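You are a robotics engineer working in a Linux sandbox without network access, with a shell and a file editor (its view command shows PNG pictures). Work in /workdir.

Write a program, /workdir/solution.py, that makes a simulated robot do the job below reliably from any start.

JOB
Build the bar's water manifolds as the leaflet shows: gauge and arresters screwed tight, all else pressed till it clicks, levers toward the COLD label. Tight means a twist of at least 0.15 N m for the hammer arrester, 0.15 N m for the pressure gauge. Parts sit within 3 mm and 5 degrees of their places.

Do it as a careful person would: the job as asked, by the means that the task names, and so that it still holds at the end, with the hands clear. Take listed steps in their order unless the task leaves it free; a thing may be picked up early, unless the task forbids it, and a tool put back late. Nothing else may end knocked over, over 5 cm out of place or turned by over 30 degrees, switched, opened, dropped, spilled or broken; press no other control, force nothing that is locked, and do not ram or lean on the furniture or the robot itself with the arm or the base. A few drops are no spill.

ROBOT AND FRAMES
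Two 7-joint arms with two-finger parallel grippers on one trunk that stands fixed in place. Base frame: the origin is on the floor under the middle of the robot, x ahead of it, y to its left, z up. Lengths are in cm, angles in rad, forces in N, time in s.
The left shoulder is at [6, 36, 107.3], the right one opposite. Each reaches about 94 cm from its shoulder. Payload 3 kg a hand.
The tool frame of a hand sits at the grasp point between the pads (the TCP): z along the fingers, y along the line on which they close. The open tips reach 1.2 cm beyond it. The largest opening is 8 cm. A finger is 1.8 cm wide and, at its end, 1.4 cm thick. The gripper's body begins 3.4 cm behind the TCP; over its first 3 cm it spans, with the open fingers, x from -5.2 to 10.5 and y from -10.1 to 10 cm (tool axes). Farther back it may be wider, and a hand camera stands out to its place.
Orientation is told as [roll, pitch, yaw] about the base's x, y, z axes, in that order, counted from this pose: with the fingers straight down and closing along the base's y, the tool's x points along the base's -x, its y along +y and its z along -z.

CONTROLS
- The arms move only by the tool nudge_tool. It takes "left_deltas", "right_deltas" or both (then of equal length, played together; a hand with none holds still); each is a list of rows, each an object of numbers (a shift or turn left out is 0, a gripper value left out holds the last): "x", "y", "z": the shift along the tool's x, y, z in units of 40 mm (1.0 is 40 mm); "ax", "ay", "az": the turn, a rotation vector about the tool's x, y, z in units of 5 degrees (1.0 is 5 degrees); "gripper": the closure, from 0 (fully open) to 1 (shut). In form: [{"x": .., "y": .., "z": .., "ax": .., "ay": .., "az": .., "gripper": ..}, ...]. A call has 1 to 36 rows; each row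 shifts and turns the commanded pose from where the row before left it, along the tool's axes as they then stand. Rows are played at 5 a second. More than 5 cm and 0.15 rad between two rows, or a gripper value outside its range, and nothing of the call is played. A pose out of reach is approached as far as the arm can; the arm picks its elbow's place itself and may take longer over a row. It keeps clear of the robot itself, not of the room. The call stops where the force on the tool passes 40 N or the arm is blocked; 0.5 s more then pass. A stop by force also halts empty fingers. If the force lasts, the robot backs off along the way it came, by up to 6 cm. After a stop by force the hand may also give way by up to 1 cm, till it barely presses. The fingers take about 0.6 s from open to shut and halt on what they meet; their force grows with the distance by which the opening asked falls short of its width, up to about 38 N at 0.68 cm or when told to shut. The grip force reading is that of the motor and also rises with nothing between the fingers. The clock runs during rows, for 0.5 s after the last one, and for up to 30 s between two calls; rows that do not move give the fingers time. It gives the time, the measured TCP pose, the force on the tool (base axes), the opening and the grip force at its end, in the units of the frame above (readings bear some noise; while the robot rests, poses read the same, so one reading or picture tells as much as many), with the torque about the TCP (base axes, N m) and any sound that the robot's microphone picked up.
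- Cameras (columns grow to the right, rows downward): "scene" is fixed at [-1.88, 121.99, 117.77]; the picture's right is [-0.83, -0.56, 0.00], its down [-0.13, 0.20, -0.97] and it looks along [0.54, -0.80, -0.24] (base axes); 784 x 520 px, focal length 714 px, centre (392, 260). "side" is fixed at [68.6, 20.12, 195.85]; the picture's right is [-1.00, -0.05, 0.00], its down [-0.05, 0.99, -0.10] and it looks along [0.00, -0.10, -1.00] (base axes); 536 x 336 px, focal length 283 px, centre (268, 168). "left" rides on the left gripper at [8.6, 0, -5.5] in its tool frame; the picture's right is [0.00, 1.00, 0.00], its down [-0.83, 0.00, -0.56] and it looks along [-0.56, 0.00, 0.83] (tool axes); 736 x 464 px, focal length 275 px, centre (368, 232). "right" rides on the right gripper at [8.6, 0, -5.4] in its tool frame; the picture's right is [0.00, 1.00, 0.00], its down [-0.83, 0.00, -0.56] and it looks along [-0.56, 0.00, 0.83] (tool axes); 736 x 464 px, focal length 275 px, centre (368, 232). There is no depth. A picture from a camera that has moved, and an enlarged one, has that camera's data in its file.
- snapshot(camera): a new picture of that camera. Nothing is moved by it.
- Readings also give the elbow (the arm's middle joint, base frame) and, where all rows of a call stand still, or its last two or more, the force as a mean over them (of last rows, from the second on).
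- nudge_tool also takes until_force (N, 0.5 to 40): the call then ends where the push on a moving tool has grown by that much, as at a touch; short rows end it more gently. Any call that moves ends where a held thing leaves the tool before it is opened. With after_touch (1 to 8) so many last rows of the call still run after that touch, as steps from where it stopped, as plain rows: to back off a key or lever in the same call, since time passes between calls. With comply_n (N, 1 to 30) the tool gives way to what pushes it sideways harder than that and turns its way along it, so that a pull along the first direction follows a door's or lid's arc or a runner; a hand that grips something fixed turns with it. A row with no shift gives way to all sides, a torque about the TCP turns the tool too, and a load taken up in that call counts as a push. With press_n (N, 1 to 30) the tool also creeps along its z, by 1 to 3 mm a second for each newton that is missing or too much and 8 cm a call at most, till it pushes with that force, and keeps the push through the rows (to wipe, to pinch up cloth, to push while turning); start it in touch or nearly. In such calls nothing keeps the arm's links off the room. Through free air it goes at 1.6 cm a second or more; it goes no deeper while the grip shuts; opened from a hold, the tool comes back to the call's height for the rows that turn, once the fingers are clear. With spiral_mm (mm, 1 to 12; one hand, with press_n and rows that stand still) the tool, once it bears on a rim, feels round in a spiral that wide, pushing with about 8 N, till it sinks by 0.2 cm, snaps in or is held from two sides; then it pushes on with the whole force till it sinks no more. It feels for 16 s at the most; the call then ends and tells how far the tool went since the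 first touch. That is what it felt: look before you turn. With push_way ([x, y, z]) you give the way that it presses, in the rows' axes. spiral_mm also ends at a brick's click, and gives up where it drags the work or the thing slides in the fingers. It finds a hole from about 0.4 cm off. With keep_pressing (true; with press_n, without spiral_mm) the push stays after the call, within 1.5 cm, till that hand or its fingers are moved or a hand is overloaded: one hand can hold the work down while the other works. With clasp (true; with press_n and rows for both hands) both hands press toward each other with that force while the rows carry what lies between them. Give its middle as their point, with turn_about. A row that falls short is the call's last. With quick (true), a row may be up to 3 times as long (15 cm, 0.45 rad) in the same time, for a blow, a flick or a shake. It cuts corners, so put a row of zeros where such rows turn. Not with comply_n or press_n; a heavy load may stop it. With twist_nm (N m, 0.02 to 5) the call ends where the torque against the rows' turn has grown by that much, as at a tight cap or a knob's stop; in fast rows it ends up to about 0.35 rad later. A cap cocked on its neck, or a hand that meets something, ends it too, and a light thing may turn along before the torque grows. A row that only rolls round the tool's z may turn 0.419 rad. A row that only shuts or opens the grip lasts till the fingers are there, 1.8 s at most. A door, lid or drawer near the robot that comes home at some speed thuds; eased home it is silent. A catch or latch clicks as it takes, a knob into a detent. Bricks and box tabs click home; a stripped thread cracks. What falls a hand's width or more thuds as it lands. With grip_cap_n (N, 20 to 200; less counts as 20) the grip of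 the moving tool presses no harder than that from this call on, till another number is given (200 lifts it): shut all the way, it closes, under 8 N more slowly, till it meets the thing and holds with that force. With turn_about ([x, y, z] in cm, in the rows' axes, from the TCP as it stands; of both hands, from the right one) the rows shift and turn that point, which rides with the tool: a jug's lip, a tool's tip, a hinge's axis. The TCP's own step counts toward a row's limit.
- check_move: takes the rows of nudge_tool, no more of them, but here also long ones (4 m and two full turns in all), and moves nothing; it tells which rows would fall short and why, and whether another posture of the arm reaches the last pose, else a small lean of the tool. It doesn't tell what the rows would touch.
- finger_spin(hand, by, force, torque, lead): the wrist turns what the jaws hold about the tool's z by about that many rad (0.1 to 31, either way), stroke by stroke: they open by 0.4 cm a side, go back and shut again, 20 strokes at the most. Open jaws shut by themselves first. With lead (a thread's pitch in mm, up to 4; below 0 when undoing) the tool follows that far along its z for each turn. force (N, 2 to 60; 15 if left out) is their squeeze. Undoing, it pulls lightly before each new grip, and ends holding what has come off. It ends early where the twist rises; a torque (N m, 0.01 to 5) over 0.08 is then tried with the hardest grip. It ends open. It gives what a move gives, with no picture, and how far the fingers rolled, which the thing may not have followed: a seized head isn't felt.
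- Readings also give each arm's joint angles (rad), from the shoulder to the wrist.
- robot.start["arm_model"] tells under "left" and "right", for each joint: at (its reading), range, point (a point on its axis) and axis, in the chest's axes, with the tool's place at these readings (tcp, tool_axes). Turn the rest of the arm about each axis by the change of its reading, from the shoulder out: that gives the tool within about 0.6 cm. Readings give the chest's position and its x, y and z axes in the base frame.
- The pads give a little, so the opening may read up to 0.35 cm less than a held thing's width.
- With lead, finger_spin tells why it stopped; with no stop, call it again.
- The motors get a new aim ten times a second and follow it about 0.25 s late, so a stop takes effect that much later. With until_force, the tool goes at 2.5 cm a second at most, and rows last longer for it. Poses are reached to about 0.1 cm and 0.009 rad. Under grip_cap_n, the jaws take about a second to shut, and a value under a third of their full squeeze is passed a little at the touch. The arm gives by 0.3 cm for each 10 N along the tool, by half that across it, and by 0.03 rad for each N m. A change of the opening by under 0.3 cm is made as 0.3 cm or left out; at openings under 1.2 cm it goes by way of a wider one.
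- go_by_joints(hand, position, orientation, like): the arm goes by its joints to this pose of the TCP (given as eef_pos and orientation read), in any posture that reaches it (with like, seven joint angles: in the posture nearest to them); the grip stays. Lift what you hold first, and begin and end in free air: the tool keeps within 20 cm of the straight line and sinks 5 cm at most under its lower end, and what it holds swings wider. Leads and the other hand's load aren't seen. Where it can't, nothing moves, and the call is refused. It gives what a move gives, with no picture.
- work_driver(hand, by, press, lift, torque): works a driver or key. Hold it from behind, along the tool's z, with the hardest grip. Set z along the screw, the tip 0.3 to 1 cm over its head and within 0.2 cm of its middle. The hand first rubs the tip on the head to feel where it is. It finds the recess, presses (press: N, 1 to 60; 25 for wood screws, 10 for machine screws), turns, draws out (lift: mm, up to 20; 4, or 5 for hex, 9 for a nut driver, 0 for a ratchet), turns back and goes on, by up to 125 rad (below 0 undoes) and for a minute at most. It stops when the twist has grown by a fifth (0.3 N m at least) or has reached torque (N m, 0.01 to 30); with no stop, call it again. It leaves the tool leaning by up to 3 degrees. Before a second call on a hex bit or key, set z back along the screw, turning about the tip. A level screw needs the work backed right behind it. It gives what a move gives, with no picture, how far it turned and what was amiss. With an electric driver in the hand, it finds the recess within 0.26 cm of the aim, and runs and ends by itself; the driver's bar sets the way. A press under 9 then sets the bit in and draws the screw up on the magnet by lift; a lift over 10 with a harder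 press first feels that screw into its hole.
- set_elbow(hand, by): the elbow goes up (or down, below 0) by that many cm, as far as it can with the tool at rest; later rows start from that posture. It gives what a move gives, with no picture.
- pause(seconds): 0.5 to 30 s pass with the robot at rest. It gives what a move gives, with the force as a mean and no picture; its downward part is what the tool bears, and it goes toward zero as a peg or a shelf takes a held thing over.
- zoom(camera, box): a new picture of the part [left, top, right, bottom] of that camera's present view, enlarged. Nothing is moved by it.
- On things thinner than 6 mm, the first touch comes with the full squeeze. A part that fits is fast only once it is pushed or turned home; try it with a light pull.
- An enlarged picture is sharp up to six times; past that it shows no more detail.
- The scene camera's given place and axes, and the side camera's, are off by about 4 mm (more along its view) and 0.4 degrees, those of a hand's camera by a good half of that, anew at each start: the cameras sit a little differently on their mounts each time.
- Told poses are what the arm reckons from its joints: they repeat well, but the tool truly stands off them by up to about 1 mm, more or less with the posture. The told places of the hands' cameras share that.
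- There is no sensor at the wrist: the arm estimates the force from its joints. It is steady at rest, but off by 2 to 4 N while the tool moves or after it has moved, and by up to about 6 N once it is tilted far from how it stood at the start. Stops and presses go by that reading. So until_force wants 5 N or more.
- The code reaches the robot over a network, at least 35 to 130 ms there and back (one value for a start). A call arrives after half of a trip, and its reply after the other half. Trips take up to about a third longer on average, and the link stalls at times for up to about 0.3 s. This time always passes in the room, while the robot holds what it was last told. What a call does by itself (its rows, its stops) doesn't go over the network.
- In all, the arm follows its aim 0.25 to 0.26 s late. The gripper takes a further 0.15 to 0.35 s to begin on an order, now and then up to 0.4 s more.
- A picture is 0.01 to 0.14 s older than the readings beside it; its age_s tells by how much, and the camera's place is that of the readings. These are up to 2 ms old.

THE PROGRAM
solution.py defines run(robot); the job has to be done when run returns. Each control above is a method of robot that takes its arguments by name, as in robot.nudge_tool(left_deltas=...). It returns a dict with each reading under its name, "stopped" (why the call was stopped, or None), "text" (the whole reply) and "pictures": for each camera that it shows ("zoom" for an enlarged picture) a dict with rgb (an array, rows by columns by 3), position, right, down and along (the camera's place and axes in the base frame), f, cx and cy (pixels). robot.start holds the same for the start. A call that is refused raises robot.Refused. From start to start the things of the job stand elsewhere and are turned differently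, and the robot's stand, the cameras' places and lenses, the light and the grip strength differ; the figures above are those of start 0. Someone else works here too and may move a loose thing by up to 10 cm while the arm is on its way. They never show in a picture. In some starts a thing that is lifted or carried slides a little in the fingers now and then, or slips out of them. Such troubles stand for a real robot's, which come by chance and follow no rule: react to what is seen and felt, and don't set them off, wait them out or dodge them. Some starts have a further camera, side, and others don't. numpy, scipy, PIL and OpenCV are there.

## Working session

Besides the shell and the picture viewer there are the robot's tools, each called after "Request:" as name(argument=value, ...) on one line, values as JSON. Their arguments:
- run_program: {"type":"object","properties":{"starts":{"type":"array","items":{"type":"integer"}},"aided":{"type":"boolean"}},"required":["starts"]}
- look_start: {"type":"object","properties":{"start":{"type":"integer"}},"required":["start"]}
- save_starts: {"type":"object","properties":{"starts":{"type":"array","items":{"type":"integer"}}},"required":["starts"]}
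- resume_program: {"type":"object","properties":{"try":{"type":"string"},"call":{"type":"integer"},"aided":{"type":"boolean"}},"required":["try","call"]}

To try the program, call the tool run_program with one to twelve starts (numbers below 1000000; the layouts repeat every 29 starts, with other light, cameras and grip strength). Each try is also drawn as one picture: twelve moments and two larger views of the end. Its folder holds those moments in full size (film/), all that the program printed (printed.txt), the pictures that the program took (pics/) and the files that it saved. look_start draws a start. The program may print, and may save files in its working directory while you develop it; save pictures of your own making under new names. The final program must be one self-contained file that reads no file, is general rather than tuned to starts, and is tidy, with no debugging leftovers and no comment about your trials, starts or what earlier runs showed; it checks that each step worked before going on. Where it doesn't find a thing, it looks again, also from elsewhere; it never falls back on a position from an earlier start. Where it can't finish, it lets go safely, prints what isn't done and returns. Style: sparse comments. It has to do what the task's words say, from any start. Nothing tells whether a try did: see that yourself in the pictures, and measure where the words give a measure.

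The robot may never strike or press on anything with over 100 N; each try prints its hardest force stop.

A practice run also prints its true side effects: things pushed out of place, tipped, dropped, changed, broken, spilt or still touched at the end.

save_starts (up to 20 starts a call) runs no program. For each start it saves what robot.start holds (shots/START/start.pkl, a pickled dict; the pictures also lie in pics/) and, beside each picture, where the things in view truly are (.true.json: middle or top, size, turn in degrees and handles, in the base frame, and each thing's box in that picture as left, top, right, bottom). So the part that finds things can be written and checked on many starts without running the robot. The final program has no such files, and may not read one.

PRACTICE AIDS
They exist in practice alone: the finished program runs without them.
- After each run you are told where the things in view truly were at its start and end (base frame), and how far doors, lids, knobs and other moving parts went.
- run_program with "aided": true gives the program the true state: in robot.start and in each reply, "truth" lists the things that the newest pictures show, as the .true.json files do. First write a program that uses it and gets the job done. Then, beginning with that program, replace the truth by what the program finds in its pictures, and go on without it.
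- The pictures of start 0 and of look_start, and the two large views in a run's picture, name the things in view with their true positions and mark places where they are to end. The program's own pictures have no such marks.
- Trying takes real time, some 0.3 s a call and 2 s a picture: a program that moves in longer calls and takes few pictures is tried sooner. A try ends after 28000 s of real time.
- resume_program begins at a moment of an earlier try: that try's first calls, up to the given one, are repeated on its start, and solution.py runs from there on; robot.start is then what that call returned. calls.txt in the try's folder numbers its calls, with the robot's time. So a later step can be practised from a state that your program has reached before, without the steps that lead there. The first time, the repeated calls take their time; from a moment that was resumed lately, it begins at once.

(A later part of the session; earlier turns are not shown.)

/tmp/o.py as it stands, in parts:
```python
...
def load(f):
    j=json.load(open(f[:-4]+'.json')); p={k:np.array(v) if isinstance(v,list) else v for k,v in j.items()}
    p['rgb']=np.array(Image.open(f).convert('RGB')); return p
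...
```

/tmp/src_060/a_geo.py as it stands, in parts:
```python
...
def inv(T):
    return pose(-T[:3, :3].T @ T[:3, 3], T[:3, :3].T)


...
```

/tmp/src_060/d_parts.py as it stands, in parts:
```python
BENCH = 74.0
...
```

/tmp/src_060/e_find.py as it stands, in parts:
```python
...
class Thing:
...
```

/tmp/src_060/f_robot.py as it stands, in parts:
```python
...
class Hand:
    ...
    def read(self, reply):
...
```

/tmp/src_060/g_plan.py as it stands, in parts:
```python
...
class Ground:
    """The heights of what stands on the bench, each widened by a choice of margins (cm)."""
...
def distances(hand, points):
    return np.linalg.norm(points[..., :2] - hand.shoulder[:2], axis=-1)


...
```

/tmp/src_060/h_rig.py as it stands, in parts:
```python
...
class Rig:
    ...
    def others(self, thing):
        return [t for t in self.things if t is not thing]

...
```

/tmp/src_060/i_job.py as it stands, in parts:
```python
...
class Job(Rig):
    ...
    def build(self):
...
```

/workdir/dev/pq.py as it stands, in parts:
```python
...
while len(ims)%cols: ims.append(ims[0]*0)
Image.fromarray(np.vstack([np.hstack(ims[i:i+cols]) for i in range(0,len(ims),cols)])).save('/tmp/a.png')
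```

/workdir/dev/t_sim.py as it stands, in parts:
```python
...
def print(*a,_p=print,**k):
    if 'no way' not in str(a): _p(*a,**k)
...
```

```bash
cd /workdir; cat src/h_rig.py
```

```text
SURVEY = (62, 40, 0, 15), (55, 14, 0, 20), (80, 16, -180, 30), (82, 46, -180, 30)
BENCH_BOX = (38, -72), (108, 82)
STOCK = ("gauge", 1), ("arrester", 2), ("cold valve", 3), ("hot valve", 3)
# These look the same the other way round, but fit only one way.
FLIPS = {"cold valve": turn(Y * np.pi), "hot valve": turn(Y * np.pi), "cold manifold": turn(Z * np.pi)}
SURE = 0.7


def rests_of(thing, heights=(0,)):
    rests = RESTS[thing.family][:2 if thing.family == "valve" else 3]
    return [pose(Z * (BENCH + height)) @ rest for height in heights for rest in rests]


def aligned(thing, T):
    """Of the poses in which the thing looks the same, the one nearest to T."""
    if thing.family in ROUND:
        R = thing.T[:3, :3].T @ T[:3, :3]
        return thing.T @ turn(Z * np.arctan2(R[1, 0] - R[0, 1], R[0, 0] + R[1, 1]))
    return min(thing.T, thing.T @ FLIPS.get(thing.kind, np.eye(4)), key=lambda other: gap(other, T)[1])


class Rig:
    """The two hands and what they have seen of the bench."""

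    def __init__(self, robot):
        self.hands = [Hand(robot, name) for name in ("left", "right")]
        self.things, self.lost, self.strays = [], set(), set()
        self.leaflet = self.board = self.rack = self.evidence = self.area = None

    def others(self, thing):
        return [t for t in self.things if t is not thing]

    def outline(self, hand, width):
        load = [apply(hand.held, hand.load.probes)] if hand.load else []
        return np.vstack([BODY, finger_points([width])[0], *load])

    def check_load(self, hand):
        part = hand.load
        if part and hand.width < hand.girth - 0.7:
            self.unload(hand)
            part.T = shifted(part.T, Z * (BENCH - apply(part.T, part.cloud)[:, 2].min()))
            self.lost.add(part)
            raise Trouble(f"the {part.kind} slipped out of the {hand.name} hand")

    def unload(self, hand):
        hand.load.T = hand.pose @ hand.held
        self.things.append(hand.load)
        hand.load = None

    def travel(self, hand, goal):
        for other in self.hands:
            if other is not hand and not near(other.pose, other.parking, 5, 180):
                self.move(other, other.parking)
        self.move(hand, goal)

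    def unwind(self, hand):
        """Swings the arm up about its shoulder, and there brings it into its plain posture."""
        if hand.pose[2, 3] < 106:
            hand.rise(4)
            reach = hand.aim[:3, 3] - hand.shoulder
            swing = turn(unit(np.cross(reach, Z)) * np.arctan2(3 - reach[2], np.hypot(*reach[:2])))
            hand.follow([pose(hand.shoulder) @ swing @ pose(-hand.shoulder) @ hand.aim], 2.5)
            self.check_load(hand)
        for x, y in ((60, 40), (62, 64), (66, 18)) if hand.pose[2, 3] > 101 else ():
            place = [x, y * hand.side, 110]
            like = postures(tool(place)[None], hand.shoulder, hand.side)[1][0]
            with suppress(Trouble):
                hand.call("go_by_joints", position=place, orientation=[0.0] * 3, like=like.tolist())
                break
        self.check_load(hand)

    def cross(self, hand, way, goal):
        """Follows the way and sinks to the goal; in stages where the tool leans, as the elbow then tends to sag."""
        count, pace = (-(-len(way) // 8), 1.2) if leans(way).any() else (1, 2.5)
        stages = np.array_split(np.array(way), count)
        if not near(way[-1], goal, 0.05, 1):
            stages.append(steps([way[-1], goal], pace, 0.14) + [goal])
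        for stage in stages:
            if not (hand.follow(stage, 3.2) if hand.load else hand.follow(stage, width=8)):
                return
            self.check_load(hand)
            hand.raise_elbow()

    def move(self, hand, goal):
        """Takes the hand to the goal, open unless it bears a load."""
        def wound_up():
            shoulder_wound = np.abs(hand.joints[[0, 2]]).sum() > 3.3 and goal is not hand.parking
            return (shoulder_wound or abs(hand.joints[4]) - hand.joints[5] > 2.3) and not hand.load

        ground, points = Ground(self.things), self.outline(hand, hand.width if hand.load else 8)
        for attempt in range(3):
            if attempt == 2 or wound_up():
                self.unwind(hand)
            if near(hand.aim, goal, 2.5, 12):
                way = [goal, goal]
            elif hand.load and not attempt:
                corners = detour(hand, hand.load, hand.aim[:2, 3], goal[:2, 3], self.things, self.area)
                way = path(hand, goal, ground, points, corners)
            else:
                way = path(hand, goal, ground, points)
            self.cross(hand, way, goal)
            self.check_load(hand)
            if near(hand.pose, goal, 0.7, 3) and (attempt or not wound_up()):
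                return
            if hand.knocked():
                raise Trouble(f"the {hand.name} hand met something on its way")
        raise Trouble(f"the {hand.name} hand did not get there")

    def park(self):
        for hand in self.hands:
            self.move(hand, hand.parking)

    def viewpoints(self, hand, point, distance, count):
        """Up to count tool poses, well apart, from which the hand's camera looks at the point."""
        ground, tools, extra = Ground(self.things), [], []
        for yaw, pitch, farther in product(SPINS[::2], (0, 15, 30), (0, 6, 12)):
            T = tool((0, 0, 0), yaw, pitch * DEG)
            tools.append(shifted(T, point - apply(T @ hand.camera, Z * (distance + farther))))
            extra.append(farther / 8)
        tools, chosen = np.array(tools), []
        cost = rate(hand, tools, 8, ground, ground) + extra
        cost[ground.room(apply_each(tools, self.outline(hand, 8)), 3.5) < 3] = np.inf
        while len(chosen) < count and cost.min() < 3:
            chosen.append(tools[cost.argmin()])
            cost[tools[:, :2, 0] @ unit(chosen[-1][:2, 0]) > 0.25] = np.inf
        return sorted(chosen, key=lambda T: wrap(hand.side * spread(T)[6] + 1))

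    def overlook(self, hand, goals):
        views = []
        for goal in goals:
            try:
                self.travel(hand, goal)
            except Trouble as trouble:
                print(trouble)
            views.append(hand.view())
        return views

    def far_views(self, hand, aside=0):
        return self.overlook(hand, [tool((x - aside / 2, (y + aside) * hand.side, 104 + abs(aside) / 3),
                                         yaw * hand.side * DEG, pitch * DEG) for x, y, yaw, pitch in SURVEY])

    def find(self, kind, count, views, least):
        """Adds that many things of the kind from the views (a list for each hand), looking again if need be."""
        thing = Thing(kind)
        for aside, allowance in (8, 0), (-8, 0.07), (None, 0.15):
            found = search(thing, self.evidence, self.things, rests_of(thing), count)
            if len(found) == count and found[-1][1] > least - allowance:
                self.things += [t for t, _ in found]
                return
            if aside:
                for hand, own in zip(self.hands, views):
                    own.extend(self.far_views(hand, aside))
                self.evidence = Evidence(views[0] + views[1], *BENCH_BOX, 0.4)
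        raise Trouble(f"did not find the {kind}")

    def survey(self):
        far = [self.far_views(hand) for hand in self.hands]
        self.evidence = Evidence(far[0] + far[1], *BENCH_BOX, 0.4)
        for kind in "leaflet", "board", "cold manifold", "hot manifold", "full rack":
            self.find(kind, 1, far, 0.5 if kind in ("board", "full rack") else 0.7)
        self.leaflet, self.board, cold = self.things[:3]
        cold.T = min(cold.T, cold.T @ FLIPS[cold.kind], key=lambda T: T[1, 0])
        close = {h: self.overlook(h, self.viewpoints(h, self.board.middle(), 24, 3)) for h in self.hands[::-1]}
        mounts = calibrate([own + close[hand] for hand, own in zip(self.hands, far)], self.things[1:])
        for hand, mount in zip(self.hands, mounts):
            hand.mount = mount
        self.rack = Thing("rack", self.things.pop().T)
        self.things += [self.rack] + [Thing("cold stub" if paint == BLUE else "hot stub", self.rack.T @ at)
                                      for paint, at in HOLES]
        self.evidence = Evidence(far[0] + far[1], *BENCH_BOX, 0.4)
        for kind, count in STOCK:
            self.find(kind, count, far, 0.8)
        self.area = inner_area(np.vstack([self.evidence.bare_bench(), *(t.middle()[:2] for t in self.things)]))

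    def rediscover(self, thing, views, others, radius):
        """Seeks the thing near its last place: (the thing as found, its score, whether it lies off the bench)."""
        span, middle = radius + np.ptp(thing.cloud, axis=0).max() / 2, thing.middle()[:2]
        lo, hi = np.maximum(middle - span, BENCH_BOX[0]), np.minimum(middle + span, BENCH_BOX[1])
        found = [(*f, False) for f in search(thing, Evidence(views, lo, hi, 0.4), others, rests_of(thing))]
        bench = ndimage.binary_dilation(self.area, iterations=10).reshape(-1)
        if len(views) < 2 or thing is self.board:
            found = [f for f in found if f[1] > 0.85 and bench[Ground.index(f[0].middle())]]
            return [f for f in found if abs(abs(f[0].T[2, 2]) - abs(thing.T[2, 2])) < 0.5]
        surprises = [Surprise(view, others, lambda points: bench[Ground.index(points)]) for view in views]
        found += [(*f, True) for f in hunt(thing, surprises, others, lo, hi)]

        def merit(t, score, stray):
            support = [s.support(t.kind, t.T[None])[0] for s in surprises]
            return score + 0.5 * np.sum(np.sort(support)[-2:]) - 0.12 * stray

        return sorted((f for f in found if f[1] > SURE), key=lambda f: -merit(*f))

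    def locate(self, thing, views, radius):
        """Brings the thing's pose up to date from the views, or counts it as lost."""
        others = [t for t in self.others(thing) if t not in self.lost]
        found = [(*settle(thing, views, others), thing in self.strays)]
        if found[0][1] < SURE or thing in self.lost:
            found = self.rediscover(thing, views, others, radius) + found
        best, score, stray = found[0]
        angle = lever_turn(best, views, others) if thing.family == "valve" and abs(best.T[2, 2]) > 0.9 else 0
        if angle:
            best, score = settle(best.at(best.T @ turn(Z * angle)), views, others)
        if score < SURE - 0.15 * (thing not in self.lost):
            self.lost.add(thing)
        else:
            self.lost.discard(thing)
            (self.strays.add if stray else self.strays.discard)(thing)
            thing.T = aligned(best, thing.T)

    def measure(self, hand, view):
        """Finds how the load sits between the fingers."""
        def in_hand(T, x):
            return hand.pose @ nudged(np.eye(4), x) @ inv(hand.pose) @ T

        def attempt(tilt, sag, reach, sigma):
            guess = shifted(hand.pose @ turn(Y * tilt) @ hand.held, -Z * sag)
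            return fit_thing(part.at(guess), [view], self.things, sigma, reach, in_hand)

        part = hand.load
        plumb = part.family != "manifold" and min(-hand.pose[2, 2], abs(hand.held[2, 2])) > 0.99
        shift, give = (0.12, 0.001) if part.kind == "arrester" else (0.05, 0.005)
        T, share, count = attempt(0, 0, 0.5, (shift, 0.03, 0.012, 0.01, give, 0.02))
        slips = [(0, 0, 0.035, 0.65), (-0.3, 0, 0.035, 0.65), (0.3, 0, 0.035, 0.65)]
        if plumb:
            slips = [(0, 0, 0.001, 0.65)] + [(tilt, 0, 0.035, 0.36) for tilt in (0, -0.3, 0.3)]
        pinched = hand.width < hand.girth - 0.1
        slips[1:1] = [(0, sag, slips[0][2], 0.5 + 0.4 * pinched) for sag in (1.2, 2.4, -1.2)]
        for tilt, sag, give, enough in slips + [(tilt, 0, 0.035, slips[-1][3] - 0.1) for tilt in (-0.6, 0.6)]:
            if share < enough:
                slid = attempt(tilt, sag, 1.2, (0.12, 0.03, 0.3, 0.01, give, 0.02))
                margin = 1.05 if pinched and sag else 1.22
                if slid[1] > max(share, 0.45) and slid[1] * slid[2] > margin * share * count + 3:
                    T, share, count = slid
        if share < 0.3:
            raise Trouble(f"the {part.kind} does not sit in the {hand.name} hand as it should")
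        twist = rotvec((inv(hand.pose @ hand.held) @ T)[:3, :3])[2]
        if part.family == "valve" and plumb and abs(twist) < 2.5 * DEG:
            T = T @ turn(-Z * twist)  # So small a twist is within the picture's noise.
        hand.held = inv(hand.pose) @ T
        if part.family == "valve" and abs(hand.held[2, 2]) > 0.95:
            angle = lever_turn(part.at(T), [view], self.things)
            if abs(angle) > 15 * DEG:
                hand.held = hand.held @ turn(Z * angle)
                raise Trouble(f"the {part.kind}'s lever is not where it should be")
        view.hiders.append((part.solids, T))

    def review(self, views, focus=None):
        """Checks the thing in focus, and whatever else the views show."""
        for thing in sorted(self.things, key=lambda t: t is focus):
            if thing not in (self.leaflet, self.rack) and (thing is focus or thing not in self.lost):
                likely, seen = agreement(thing, views, self.others(thing))
                if thing is focus or (seen > 0.4 * len(views) and likely < 0.3):
                    self.locate(thing, views, 12)

    def observe(self, hand, focus=None):
        view = hand.view()
        if hand.load:
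            self.measure(hand, view)
        self.review([view], focus)
        if focus in self.lost:
            raise Trouble(f"the {focus.kind} is not where it was")

    def close_views(self, thing):
        views, point = [], np.r_[thing.middle()[:2], BENCH + 1]
        for hand in sorted(self.hands, key=lambda h: distances(h, point)):
            if len(views) < 2:
                views += self.overlook(hand, self.viewpoints(hand, point, 26, 3))
        return views

    def seek(self):
        """Looks for what is lost: around its last place, around the board, then all over the bench."""
        for _ in range(8):
            for thing in sorted(self.lost, key=self.things.index)[:1]:
                views, before = [], thing.middle()
                for radius, look in ((18, lambda: self.close_views(thing)), (40, lambda: self.close_views(self.board)),
                                     (150, lambda: sum(map(self.far_views, self.hands), []))):
                    if thing in self.lost:
                        views += look()
                        if views:
                            self.locate(thing, views, radius)
                            self.review(views)
                if thing in self.lost:
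                    raise Stuck(f"the {thing.kind} is nowhere to be seen")
                if thing in self.strays and np.linalg.norm(thing.middle() - before) > 12:
                    self.lost.add(thing)
```

```bash
cd /workdir; cat src/i_job.py
```

```text
STEPS = ("cold manifold", "hot manifold"), ("arrester", "gauge"), ("cold valve", "hot valve"), ("cold stub", "hot stub")
# How far above its seat each part meets the rim of what takes it, and below what height it has passed the rim.
ENTRY = {"manifold": (0.7, 0.4), "arrester": (1.3, 0.95), "gauge": (1.3, 0.95), "valve": (2.0, 1.5), "stub": (2.1, 1.2)}
PROBES = [0.09 * i ** 0.5 * np.array([1.3 * np.cos(2.4 * i), np.sin(2.4 * i), 0]) for i in range(1, 16)]
SCREWED, TWIST, PITCH = STEPS[1], 0.3, 1.75


class Job(Rig):
    def __init__(self, robot):
        super().__init__(robot)
        self.open = {kind: list(seats) for kind, seats in SEATS.items()}
        self.tried, self.reversed, self.flaws = [], set(), []

    def parts(self, kinds=SEATS):
        return [t for t in self.things if t.kind in kinds]

    def holds(self, part, things):
        return self.fresh_first(holds(part, self.hands, things, part is not self.board), 2)

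    def fresh_first(self, options, penalty):
        """The moves by cost, with a penalty for each time that the part was taken that way at that place before."""
        def repeats(move):
            return sum(m.part is move.part and m.hand is move.hand and near(m.grasp, move.grasp, 2, 25)
                       for m in self.tried)

        return sorted((m._replace(cost=m.cost + penalty * repeats(m)) for m in options), key=lambda m: m.cost)

    def route(self, part, things, board=None):
        seats = [(board or self.board).T @ seat for seat in self.open[part.kind]]
        return Route(part, seats, self.hands, things, self.area)

    def present_hold(self, hand):
        return [Move(hand, hand.load, hand.pose, hand.held, Grip(inv(hand.held), hand.girth, 0), None, 0)]

    def headroom(self, hand, T):
        """How far the tool has to be above T for the open hand to be clear of everything."""
        return max(4.5, 1.5 - Ground(self.things).room(apply(T, self.outline(hand, 8)), 1.5))

    def approach(self, move):
        hand, part, before = move.hand, move.part, move.part.T
        self.tried.append(move)
        height = self.headroom(hand, move.grasp) + 0.5
        self.travel(hand, shifted(move.grasp, Z * height))
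        self.observe(hand, part)
        if not near(before, part.T, 1.2, 12):
            raise Trouble(f"the {part.kind} has been moved")
        grasp = part.T @ inv(before) @ move.grasp
        hand.follow([shifted(grasp, Z * (height - 1))] * 4, width=opening(move.grip))
        hand.follow([shifted(grasp, Z * 0.6), grasp], 0.5, until_force=9)
        if hand.pose[2, 3] > grasp[2, 3] + 0.3 or not near(hand.pose, grasp, 0.6, 4):
            raise Trouble(f"the fingers did not get down beside the {part.kind}")

    def take(self, move):
        hand, part = move.hand, move.part
        self.approach(move)
        hand.grip(0)
        if abs(hand.width - move.grip.width) > 0.45:
            self.lost.add(part)
            raise Trouble(f"the fingers did not close on the {part.kind} as they should")
        self.things.remove(part)
        self.strays.discard(part)
        hand.load, hand.held, hand.girth = part, move.held, hand.width

    def release(self, hand, slack=1.5):
        if hand.width > 0.5:
            hand.grip(min(8, hand.width + slack))
        if hand.load:
            self.unload(hand)
        hand.rise(min(14, self.headroom(hand, hand.pose)))

    def hover(self, hand, goal, height, focus=None):
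        """Brings the load above its goal (which rides with the thing in focus) and gives that goal as now seen."""
        for extra in [4] * (hand.load.family == "manifold") + [0] * 4:  # A manifold may have swung down.
            self.travel(hand, shifted(goal @ inv(hand.held), Z * (height + extra)))
            held, before = hand.held, [t.T for t in self.things]
            base = focus.T if focus else np.eye(4)
            self.observe(hand, focus)
            goal = (focus.T if focus else np.eye(4)) @ inv(base) @ goal
            same = near(held, hand.held, 0.6, 6) and all(near(T, t.T, 1, 5) for T, t in zip(before, self.things))
            if not same and not moves(self.present_hold(hand), goal, 0, Ground(self.things)):
                raise Trouble(f"the {hand.load.kind} can't go there as things now stand")
            above = shifted(goal @ inv(hand.held), Z * height)
            if near(hand.pose, above, 0.5, 2.5):
                return goal
        raise Trouble(f"the {hand.load.kind} does not come to rest above its place")

    def lower(self, hand, goal, start, force):
        """Lowers the load from start cm above the goal till it bears; gives how far above the goal it stands."""
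        T = goal @ inv(hand.held)
        above = shifted(T, Z * max(start, hand.pose[2, 3] - T[2, 3] - 0.5))
        if hand.follow([above] + [shifted(T, Z * start)] * 2, 0.5, until_force=10):
            self.check_load(hand)
            hand.follow([shifted(T, -Z * 0.5)], 0.18, until_force=force)
        self.check_load(hand)
        return self.height(hand, goal)

    def height(self, hand, goal):
        return (hand.pose @ hand.held)[2, 3] - goal[2, 3]

    def set_down(self, hand, goal):
        part = hand.load
        goal = self.hover(hand, goal, 1.5)
        if self.lower(hand, goal, 0.6, 5) > 0.7:
            raise Trouble(f"something is in the way under the {part.kind}")
        self.release(hand)
        part.T = shifted(goal, (part.T[:3, 3] - goal[:3, 3]) * (1, 1, 0))

    def enter(self, hand, goal):
        """Gets the load past the rim of its seat."""
        rim, inside = ENTRY[hand.load.family]
        for attempt in range(3):
            goal = self.hover(hand, goal, rim + 1.5, self.board)
            slid = np.linalg.norm((inv(hand.held) - grips(hand.load)[0].tool)[:3, 3] * (1, 1, 0.7)) > 0.55
            if hand.load.kind in SCREWED and (slid or -hand.held[2, 2] < np.cos(2.5 * DEG)):
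                raise Trouble(f"the {hand.load.kind} has shifted in the fingers")
            touch = self.lower(hand, goal, rim + 0.5, 6)
            if inside < touch < rim + 0.5 and not attempt and hand.load.family != "stub":
                hand.push([hand.aim] * 3, 9, spiral_mm=4)
                self.check_load(hand)
            elif inside < touch < rim + 0.5:
                for probe in PROBES:
                    hand.rise(0.5)
                    if self.lower(hand, shifted(goal, hand.pose[:3, :3] @ probe), touch + 0.4, 6) < inside:
                        break
            if self.height(hand, goal) < max(inside, touch - (rim - inside) - 0.15) or not self.withdraw(hand):
                return goal
        raise Trouble(f"the {hand.load.kind} does not enter its seat")

    def lift(self, hand, height, pull):
        """Lifts the load bit by bit; tells whether it came free. One that holds fast is set back."""
        start = hand.pose
        for _ in range(10):
            if hand.pose[2, 3] < start[2, 3] + height - 0.3:
                hand.rise(0.75)
                self.check_load(hand)
                if hand.force[2] < -pull:
                    hand.follow([start])
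                    return False
        return True

    def withdraw(self, hand):
        """Lifts the load off its seat, with less pull than it takes to hoist the board."""
        return self.lift(hand, 3, 9.5 if hand.load.family == "manifold" else 7.5)

    def press_on_top(self, hand, goal):
        """Lets go of the load in its seat and presses it with the shut fingertips; without a click, takes it again."""
        grasp, height = goal @ inv(hand.held), np.clip(self.height(hand, goal), 0, 1)
        top = np.r_[grasp[:2, 3], apply(goal, hand.load.cloud)[:, 2].max()]
        on_top = pose(top - 1.2 * grasp[:3, 2], grasp[:3, :3])
        over_grasp = shifted(grasp, Z * (on_top[2, 3] - grasp[2, 3] + 2))
        hand.grip(hand.girth + 1.5)
        hand.follow([over_grasp], 1.0)
        hand.follow([shifted(on_top, Z * 2)], 1.0)
        hand.grip(0)
        for pace in 0.15, 0.25:
            if "snap" not in hand.heard:
                hand.follow([shifted(on_top, Z * height), shifted(on_top, hand.sway(45) - Z * 2.3)], pace)
                hand.follow([shifted(on_top, Z * 2)], 1.0)
        if "snap" not in hand.heard:
            hand.grip(hand.girth + 1.5)
            hand.follow([over_grasp, shifted(grasp, Z * height)], 0.5, until_force=9)
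            hand.grip(0)
            self.check_load(hand)

    def press(self, hand, goal):
        """Presses the load home, harder and harder, and tells whether it clicked; one that stays loose is taken off."""
        part, last = hand.load, 0
        may_be_reversed = part.kind in FLIPS and part not in self.reversed and self.height(hand, goal) < 0.35
        wiggle = (0, 1.5, 0, -1.5) * 2 * (part.family != "manifold")
        for force, turns in (16, ()), (23, ()), (30, ()), (30, wiggle):
            if "snap" not in hand.heard:
                hand.bear_down(force, hand.sway(force - last), turns)
                self.check_load(hand)
                last = force
        hand.bear_down(6, hand.sway(-last))
        for attempt in range(4):
            if "snap" not in hand.heard and (attempt or not may_be_reversed):
                self.press_on_top(hand, goal)
            if "snap" in hand.heard:
                return True
            if self.withdraw(hand):
                if part.kind not in FLIPS:
                    raise Trouble(f"the {part.kind} did not click")
                hand.held = hand.held @ FLIPS[part.kind]
                self.reversed.add(part)
                raise Trouble(f"the {part.kind} has to go the other way round")
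        return False

    def screw(self, hand):
        """Screws the load down its thread and tells whether it got tight; one that jams early is taken off."""
        part = hand.load
        centred = shifted(hand.pose, ((hand.pose @ hand.held)[:3, 3] - hand.pose[:3, 3]) * (1, 1, 0))
        if gap(hand.pose, centred)[0] > 0.15:
            hand.held = inv(centred) @ hand.pose @ hand.held
            hand.grip(hand.girth + 0.5)
            hand.follow([centred])
        for _ in range(2):
            rolled = 0
            for _ in range(4):
                rolled += hand.spin(31, torque=TWIST, lead=PITCH)
                if hand.stopped:
                    break
            if "twist" in hand.stopped and rolled > 12:
                return True
            if hand.width > hand.girth - 0.7:
                hand.spin(-min(31, rolled + 3), lead=-PITCH)
                hand.grip(0)
            if self.withdraw(hand):
                raise Trouble(f"the {part.kind} did not get tight")
        return False

    def fit(self, hand, goal):
        part, hand.heard = hand.load, ""
        goal = self.enter(hand, goal)
        if not (self.screw(hand) if part.kind in SCREWED else self.press(hand, goal)):
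            self.flaws.append(f"one {part.kind} is stuck in its seat, but not home")
        self.release(hand)
        self.things.remove(part)
        seats = self.open[part.kind]
        self.board.add(part, seats.pop(np.argmin([gap(self.board.T @ seat, goal)[0] for seat in seats])))

    def perform(self, move):
        on_board = inv(self.board.T) @ move.goal
        self.take(move)
        if not self.lift(move.hand, 1.5, 14):
            self.release(move.hand, move.grip.slack)
            raise Trouble(f"the {move.part.kind} is caught on something")
        if any(gap(seat, on_board)[0] < 1 for seat in self.open[move.part.kind]):
            self.fit(move.hand, self.board.T @ on_board)
        else:
            self.set_down(move.hand, move.goal)

    def free_hands(self):
        """Puts down what a hand still holds, and lifts the hands clear."""
        for hand in self.hands:
            if hand.load is self.board or (not hand.load and hand.width < 7.5):
                self.release(hand)
            for _ in range(3):
                try:
                    if hand.load and hand.knocked():
                        hand.grip(0)
                        self.check_load(hand)
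                        self.observe(hand)
                    if hand.load:
                        part = hand.load.at(hand.pose @ hand.held)
                        for move in self.route(part, self.things).aside(self.present_hold(hand)):
                            self.set_down(hand, move.goal)
                except Trouble as trouble:
                    print(trouble)
                    if hand.knocked():
                        break
            if hand.load:
                self.let_go(hand)

    def let_go(self, hand):
        """Lowers the load as it hangs onto the nearest free bench; after a knock, where it is."""
        part, ground = hand.load, Ground(self.things)
        rest = as_it_hangs(part.at(hand.pose @ hand.held))
        goals, costs = spots(part, [rest], ground, self.area, lambda cells: 0.02 * np.abs(distances(hand, cells) - 55))
        for move in moves(self.present_hold(hand), pose(Z * 1.5) @ goals, costs, ground)[:1]:
            with suppress(Trouble):
                if not hand.knocked():
                    self.travel(hand, move.goal @ inv(hand.held))
        if hand.load:
            hand.follow([shifted(hand.aim, Z * (BENCH - hand.pose[2, 3]))], 0.4, until_force=6)
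        self.release(hand)
        self.lost.add(part)

    def built(self, kind, shift):
        """The board as it will stand, shifted, when the turn of this kind of part has come."""
        board = self.board.at(shifted(self.board.T, shift))
        last = next(i for i, step in enumerate(STEPS) if kind in step)
        for other in sum(STEPS[:last + 1], ()):
            for seat in self.open[other] if other != kind else ():
                board.add(Thing(other), seat)
        return board

    def make_room(self, shift):
        """The next move that takes a part away from where the board will cover it or hem it in."""
        fixed = [self.leaflet, self.rack]
        sweep = [Thing("board", shifted(self.board.T, s * shift)) for s in np.linspace(0, 1, 5)] * bool(shift.any())
        space = clearances(sweep)
        for part in self.parts(sum(STEPS[:3], ())):
            later = [self.built(part.kind, shift)] + sweep
            covered = sweep and space[Ground.index(apply(part.T, part.probes))].min() < 1.2
            worn = sum(m.part is part for m in self.tried) > 6
            if not worn and (covered or not any(m.cost < 3 for m in holds(part, self.hands, fixed + later))):
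                others = self.others(part)
                for move in self.route(part, others + later, later[0]).aside(self.holds(part, others)):
                    return move

    def slide(self, move):
        """Draws a thing along by a grip, or pushes it with shut fingertips."""
        hand, shift = move.hand, (move.goal - move.part.T)[:3, 3]
        (self.take if move.grip.width else self.approach)(move)
        hand.follow([shifted(hand.aim, shift)], 0.9, **({} if move.part is self.board else {"until_force": 15}))
        self.release(hand, move.grip.slack)
        if move.part is self.board:
            self.board.T = flat(*self.board.T[:2, 3], BENCH, heading(self.board.T[:3, 0]))
            self.observe(hand, self.board)
        else:
            move.part.T = move.goal
            self.lost.add(move.part)

    def drag(self, shift):
        others = self.others(self.board)
        options = [m._replace(cost=m.cost - 0.1 * (m.grasp[:3, 3] - self.board.T[:3, 3]) @ unit(shift))
                   for m in self.holds(self.board, others)]
        for move in moves(sorted(options, key=lambda m: m.cost), shifted(self.board.T, shift), 0, Ground(others))[:1]:
            return self.slide(move)
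        raise Trouble("no hand can draw the board nearer")

    def dislodge(self, part):
        """Slides a part that can't be lifted; tells whether there was a way to."""
        found = self.fresh_first(slides(part, self.hands, self.others(part), self.area), 0.5)
        if found:
            self.slide(found[0])
        return bool(found)

    def retrieve(self, part, step):
        """Deals with a part that has fallen onto other things; tells whether there was a way to."""
        others = self.others(part)
        route, options = self.route(part, others), self.holds(part, others)
        found = (route.best(options) if part.kind in step else []) or route.aside(options)
        if found:
            self.perform(found[0])
        return bool(found) or self.dislodge(part)

    def unblock(self, parts):
        """A move that takes away another part that keeps the hands from one of these."""
        fixed = [t for t in self.things if t not in self.parts()]
        for part in parts:
            for hold in self.holds(part, fixed)[:1]:
                hand = apply(hold.grasp, [(0, 0, 0), (0, 0, -22)])
                space = [Thing("board", flat(x, y, BENCH, a)) for x, y, _ in hand for a in SPINS[:12:3]]
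                for other in sorted(self.parts(), key=lambda t: np.linalg.norm(t.middle() - part.middle()))[1:]:
                    ground, others = Ground([other]), self.others(other)
                    if rate(hold.hand, hold.grasp[None], opening(hold.grip), ground, ground)[0] == np.inf:
                        for move in self.route(other, others + space).aside(self.holds(other, others)):
                            return move

    def choose(self, kinds):
        parts = [p for p in self.parts(kinds) if self.open[p.kind]]
        plans = [(self.route(p, self.others(p)), self.holds(p, self.others(p))) for p in parts]
        found = [m for route, options in plans for m in route.direct(options) if m.cost < 4]
        for route, options in sorted(plans, key=lambda p: p[1][0].cost if p[1] else np.inf):
            if not any(m.cost < 5 for m in found):
                found += route.best(options)
        for route, options in plans:
            found = found or route.roomy(options)[0]
        found.sort(key=lambda m: m.cost + 0.03 * gap(m.part.T, self.board.T)[0])
        return found[0] if found else self.unblock(parts)

    def advance(self, step):
        """Does the next thing that the step needs."""
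        self.seek()
        if any(self.retrieve(part, step) for part in self.parts() if part in self.strays):
            return
        move, shift = None, np.zeros(3)
        if step is STEPS[1]:
            shift = berth(self.board, self.rack, self.hands, [self.leaflet, self.rack], self.parts(), self.area)
        if step in STEPS[:2]:
            move = self.make_room(shift)
        if not move and shift.any():
            return self.drag(shift)
        move = move or self.choose(step)
        if move:
            self.perform(move)
        elif not any(self.dislodge(part) for part in self.parts(step)):
            raise Stuck("no way to go on with " + " or ".join(step))

    def build(self):
        self.survey()
        for step in STEPS:
            troubles = 0
            for _ in range(70):
                if not any(self.open[kind] for kind in step):
                    break
                try:
                    self.advance(step)
                except Trouble as trouble:
                    print(trouble)
                    troubles += 7 if isinstance(trouble, Stuck) else 1
                    if troubles > 20:
                        return
                    self.free_hands()
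            else:
                return


def run(robot):
    job = Job(robot)
    for stage in job.build, job.free_hands, job.park:
        try:
            stage()
        except Exception as trouble:
            print(trouble)
    flaws = job.flaws + [f"{len(seats)} x {kind} not fitted" for kind, seats in job.open.items() if seats]
    print("Not done: " + "; ".join(flaws) if flaws else "Both manifolds are built.")
```

```bash
cd /workdir; cat dev/t_sim.py; cat dev/build.sh; sed -n 1,40p dev/lib.py; grep -n "MOVE right hot stub" -A14 runs/062_start1036/log.txt | tail -32 | cut -c1-200
```

```text
exec(open('/workdir/dev/t_plan.py').read().split("if __name__")[0])
class SimJob(Job):
    def __init__(s,k):
        s.hands=[FH('left'),FH('right')]; s.lost=set(); s.strays=set(); s.things=world(k); s.leaflet,s.board=s.things[:2]; s.rack=[t for t in s.things if t.kind=='rack'][0]
        s.area=np.unpackbits(np.load(f'/workdir/dev/area{k}.npy'))[:460*740].reshape(Ground.SHAPE)>0; s.open={kind:list(v) for kind,v in SEATS.items()}; s.tried=[]; s.log=[]
        for h in s.hands: h.load=None; h.width=8
    def survey(s): pass
    def perform(s,m):
        p=m.part; g=m.goal@inv(m.held); s.strays.discard(p)
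        seats=s.open[p.kind]; d=[gap(s.board.T@x,m.goal)[0] for x in seats]
        tag='%s%s%s %.0f>%.0f'%(m.hand.name[0],':'+p.kind[0]+p.family[0],('~%.0f'%(m.grip.skew/DEG) if m.grip.skew else '')+('=' if m.grip.width>6 else '')+('/' if abs(m.grasp[2,1])>.1 and m.grasp[2,3]<77.5 else ''),np.arccos(-m.grasp[2,2])/DEG,np.arccos(-g[2,2])/DEG)
        if min(d)<1 and m.goal[2,3]>75.5:
            s.things.remove(p); s.board.add(p,seats.pop(int(np.argmin(d)))); tag+=' FIT'
        else: p.T=m.goal; tag+=' up' if m.goal[2,2]>.9 else ' lay'
        if m.cost>2.5 or 'FIT' not in tag or '0>0' not in tag: s.log.append(tag+' %.1f'%m.cost)
        s.n+=1
    def slide(s,m): s.log.append('%s %s %s'%('PULL' if m.grip.width else 'PUSH',m.part.kind,(m.goal-m.part.T)[:2,3])); m.part.T=m.goal
    def drag(s,shift): s.board.T=shifted(s.board.T,shift); s.log.append('DRAG %s'%shift[:2])
def print(*a,_p=print,**k):
    if 'no way' not in str(a): _p(*a,**k)
np.seterr(invalid='ignore')
for k in map(int,sys.argv[1:]):
    j=SimJob(k); j.n=0; t=time.time(); j.build()
    print(k,'moves',j.n,'%.0fs'%(time.time()-t),{a:len(b) for a,b in j.open.items() if b} or 'DONE','|',', '.join(j.log),flush=True)
#!/bin/bash
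cd /workdir
python - "$1" <<'PY'
import glob,sys
s='\n\n'.join(open(f).read() for f in sorted(glob.glob('src/*.py')))
if sys.argv[1]!='final': s+=open('dev/suffix.py').read()
open('solution.py','w').write(s); compile(s,'solution.py','exec')
print(len(s.split('\n')),'lines')
PY
import sys,glob,os,pickle,json,time
for _f in sorted(glob.glob('/workdir/src/*.py')):
    exec(compile(open(_f).read(),_f,'exec'))
from PIL import Image
np.set_printoptions(precision=2,suppress=True,linewidth=170)
def tl(p,yaw=0,pitch=0,roll=0): return pose(p,rot(Z*yaw*DEG)@rot(Y*pitch*DEG)@rot(X*roll*DEG)@DOWN)
_AM=pickle.load(open('/workdir/shots/0/start.pkl','rb'))['arm_model']
def fk(h,q):
    m=_AM[h]; T=np.eye(4); pts=[]
    for i in range(7):
        p=np.array(m['point'][i]); a=unit(np.array(m['axis'][i]))
        pts.append(apply(T,p)+[0,0,107.3])
        T=T@pose(p)@turn(a*(q[i]-m['at'][i]))@pose(-p)
    return pose([0,0,107.3])@T@pose(m['tcp'],np.array(m['tool_axes']).T),np.array(pts)grep: runs/062_start1036/log.txt: No such file or directory
```

```bash
cd /workdir; ls runs/062_start1036 runs/061_start1019; sed -n 1,30p dev/t_plan.py; cat runs/062_start1036/printed.txt | head -30; tail -50 runs/062_start1036/calls.txt | cut -c1-150 | head -5
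```

```text
runs/061_start1019:
calls.txt
film
film.png
pics
printed.txt
solution.py

runs/062_start1036:
calls.txt
film
film.png
pics
printed.txt
solution.py
exec(open('/workdir/dev/data.py').read())
class FH:
    def __init__(s,name): s.name=name; s.side=1 if name=='left' else -1; s.shoulder=np.add(_AM[name]['point'][0],[0,0,107.3])
hands=[FH('left'),FH('right')]
def world(s):
    f,m=pickle.load(open(f'/workdir/dev/found{s}.pkl','rb')); th=[]
    for k,T in f:
        if k=='full rack':
            th.append(Thing('rack',T)); th+=[Thing(('cold' if p==BLUE else 'hot')+' stub',T@at) for p,at in HOLES]
        else: th.append(Thing(k,T))
    return th
def area_of(th):
    P=np.vstack([apply(t.T,t.cloud[::5]) for t in th]); P=P[P[:,2]<BENCH+5]
    m=np.zeros(Ground.SHAPE,np.uint8); cv2.fillConvexPoly(m,cv2.convexHull(((P[:,:2]-Ground.LO)/Ground.CELL).astype(np.int32)[:,::-1].copy()),1); return m>0
def desc(m):
    g=m.goal@inv(m.held)
    return '%s %s lean %.0f>%.0f to %s cost %.1f'%(m.hand.name[0],m.part.kind,np.arccos(-m.grasp[2,2])/DEG,np.arccos(-g[2,2])/DEG,m.goal[:3,3].round(0),m.cost)
if __name__=='__main__':
  print({k:(len(v),sum(g.fits for g in v)) for k,v in GRIPS.items()})
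  for s in map(int,sys.argv[1:]):
    th=world(s); area=area_of(th); board=th[1]
    for p in th[2:]:
        if p.kind=='rack': continue
        t=time.time(); others=[x for x in th if x is not p]
        o=holds(p,hands,others); t1=time.time()
        r=Route(p,[board.T@S for S in SEATS[p.kind]],hands,others,area); t2=time.time()
        d=r.direct(o); t3=time.time(); u=r.upright(o); t4=time.time()
        print(p.kind,p.middle().round(0),len(o),len(r.last),[desc(m) for m in d],[desc(m) for m in u],'%.2f %.2f %.2f %.2f'%(t1-t,t2-t1,t3-t2,t4-t3))
the hot manifold does not sit in the left hand as it should
the hot manifold does not sit in the left hand as it should
the hot manifold does not sit in the left hand as it should
the hot manifold does not sit in the left hand as it should
the cold manifold has to go the other way round
the cold valve has been moved
the hot stub slipped out of the right hand
no way to go on with cold stub or hot stub
no way to go on with cold stub or hot stub
no way to go on with cold stub or hot stub
Not done: 1 x hot stub not fitted
637 1414.3 s nudge_tool
638 1416.1 s nudge_tool
639 1417.5 s nudge_tool
640 1418.7 s nudge_tool
641 1427.2 s nudge_tool
```

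```bash
cd /workdir; cat > /tmp/routes.py <<'EOF'
src=open('/workdir/dev/t_sim.py').read().split("for k in map(int,sys.argv")[0]
exec(src)
class Rec(SimJob):
    def perform(s,m):
        if m.part.family in ('stub','arrester'):
            g=Ground(s.others(m.part))
            s.rec.append(dict(kind=m.part.kind,hand=m.hand.name,start=m.grasp[:2,3].copy(),end=(m.goal@inv(m.held))[:2,3].copy(),
                 things=[(t.kind,t.T.copy(),t.cloud.astype(np.float32)) for t in s.others(m.part)]))
        super().perform(m)
for k in map(int,sys.argv[1:]):
    j=Rec(k); j.n=0; j.rec=[]; j.build()
    pickle.dump(j.rec,open(f'/tmp/routes{k}.pkl','wb')); print(k,len(j.rec),flush=True)
EOF
(python /tmp/routes.py $(seq 0 14) > /tmp/r1.txt 2>&1 &) ; timeout 560 python /tmp/routes.py $(seq 15 28) > /tmp/r2.txt 2>&1; cat /tmp/r1.txt /tmp/r2.txt | tr '\n' ';'
```

```text
0 11;1 10;2 11;3 10;4 10;5 10;6 11;7 10;8 12;9 11;10 10;11 10;12 12;13 11;15 10;16 11;17 12;18 11;19 12;20 12;21 11;22 10;23 12;24 10;25 10;26 11;27 10;28 11;
```

```bash
cd /workdir; sleep 20; cat > /tmp/rdraw.py <<'EOF'
exec(open('/workdir/dev/t_plan.py').read().split("if __name__")[0])
from types import SimpleNamespace as NS
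H={h.name:h for h in hands}
def state(k):
    area=np.unpackbits(np.load(f'/workdir/dev/area{k}.npy'))[:460*740].reshape(Ground.SHAPE)>0
    for r in pickle.load(open(f'/tmp/routes{k}.pkl','rb')):
        r['things']=[NS(kind=a,T=T,cloud=c) for a,T,c in r['things']]
        r['part']=Thing(r['kind']); r['area']=area; r['hand']=H[r['hand']]
        yield r
def route(r,f): return np.vstack([r['start'],f(r['hand'],r['part'],r['start'],r['end'],r['things'],r['area']),r['end']])
def draw(k,fs):
    rs=[r for r in state(k) if 'stub' in r['kind']]
    g=Ground(rs[-1]['things']).maps[0.25]
    im=np.zeros(Ground.SHAPE+(3,),np.uint8)+40; im[rs[0]['area']]=110
    cells=np.indices(Ground.SHAPE).reshape(2,-1).T*Ground.CELL+Ground.LO
    d=np.min([distances(h,cells) for h in hands],0).reshape(Ground.SHAPE)
    im[abs(d-87)<.25]=(0,0,0)
    im[g>BENCH+.1]=(160,190,200); im[g>BENCH+4.5]=(230,230,230)
    for f,cols in fs:
        for r in rs:
            P=((route(r,f)-Ground.LO)/Ground.CELL)[:,::-1].astype(np.int32)
            cv2.polylines(im,[P],False,cols['hot' in r['kind']],1)
    im=np.ascontiguousarray(im[100:400,110:510][::-1,::-1]); cv2.putText(im,str(k),(4,18),0,.6,(0,255,255),2); return im
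if __name__=='__main__':
    ks=list(map(int,sys.argv[1:])); ims=[draw(k,[(detour,((255,120,0),(0,0,255)))]) for k in ks]
    cv2.imwrite('/tmp/a.png',np.vstack([np.hstack(ims[i:i+4]) for i in range(0,len(ims),4)]))
EOF
python /tmp/rdraw.py 0 1 2 3 4 5 6 7 8 9 10 11 12 15 18 21
```

```text
(no output)
```

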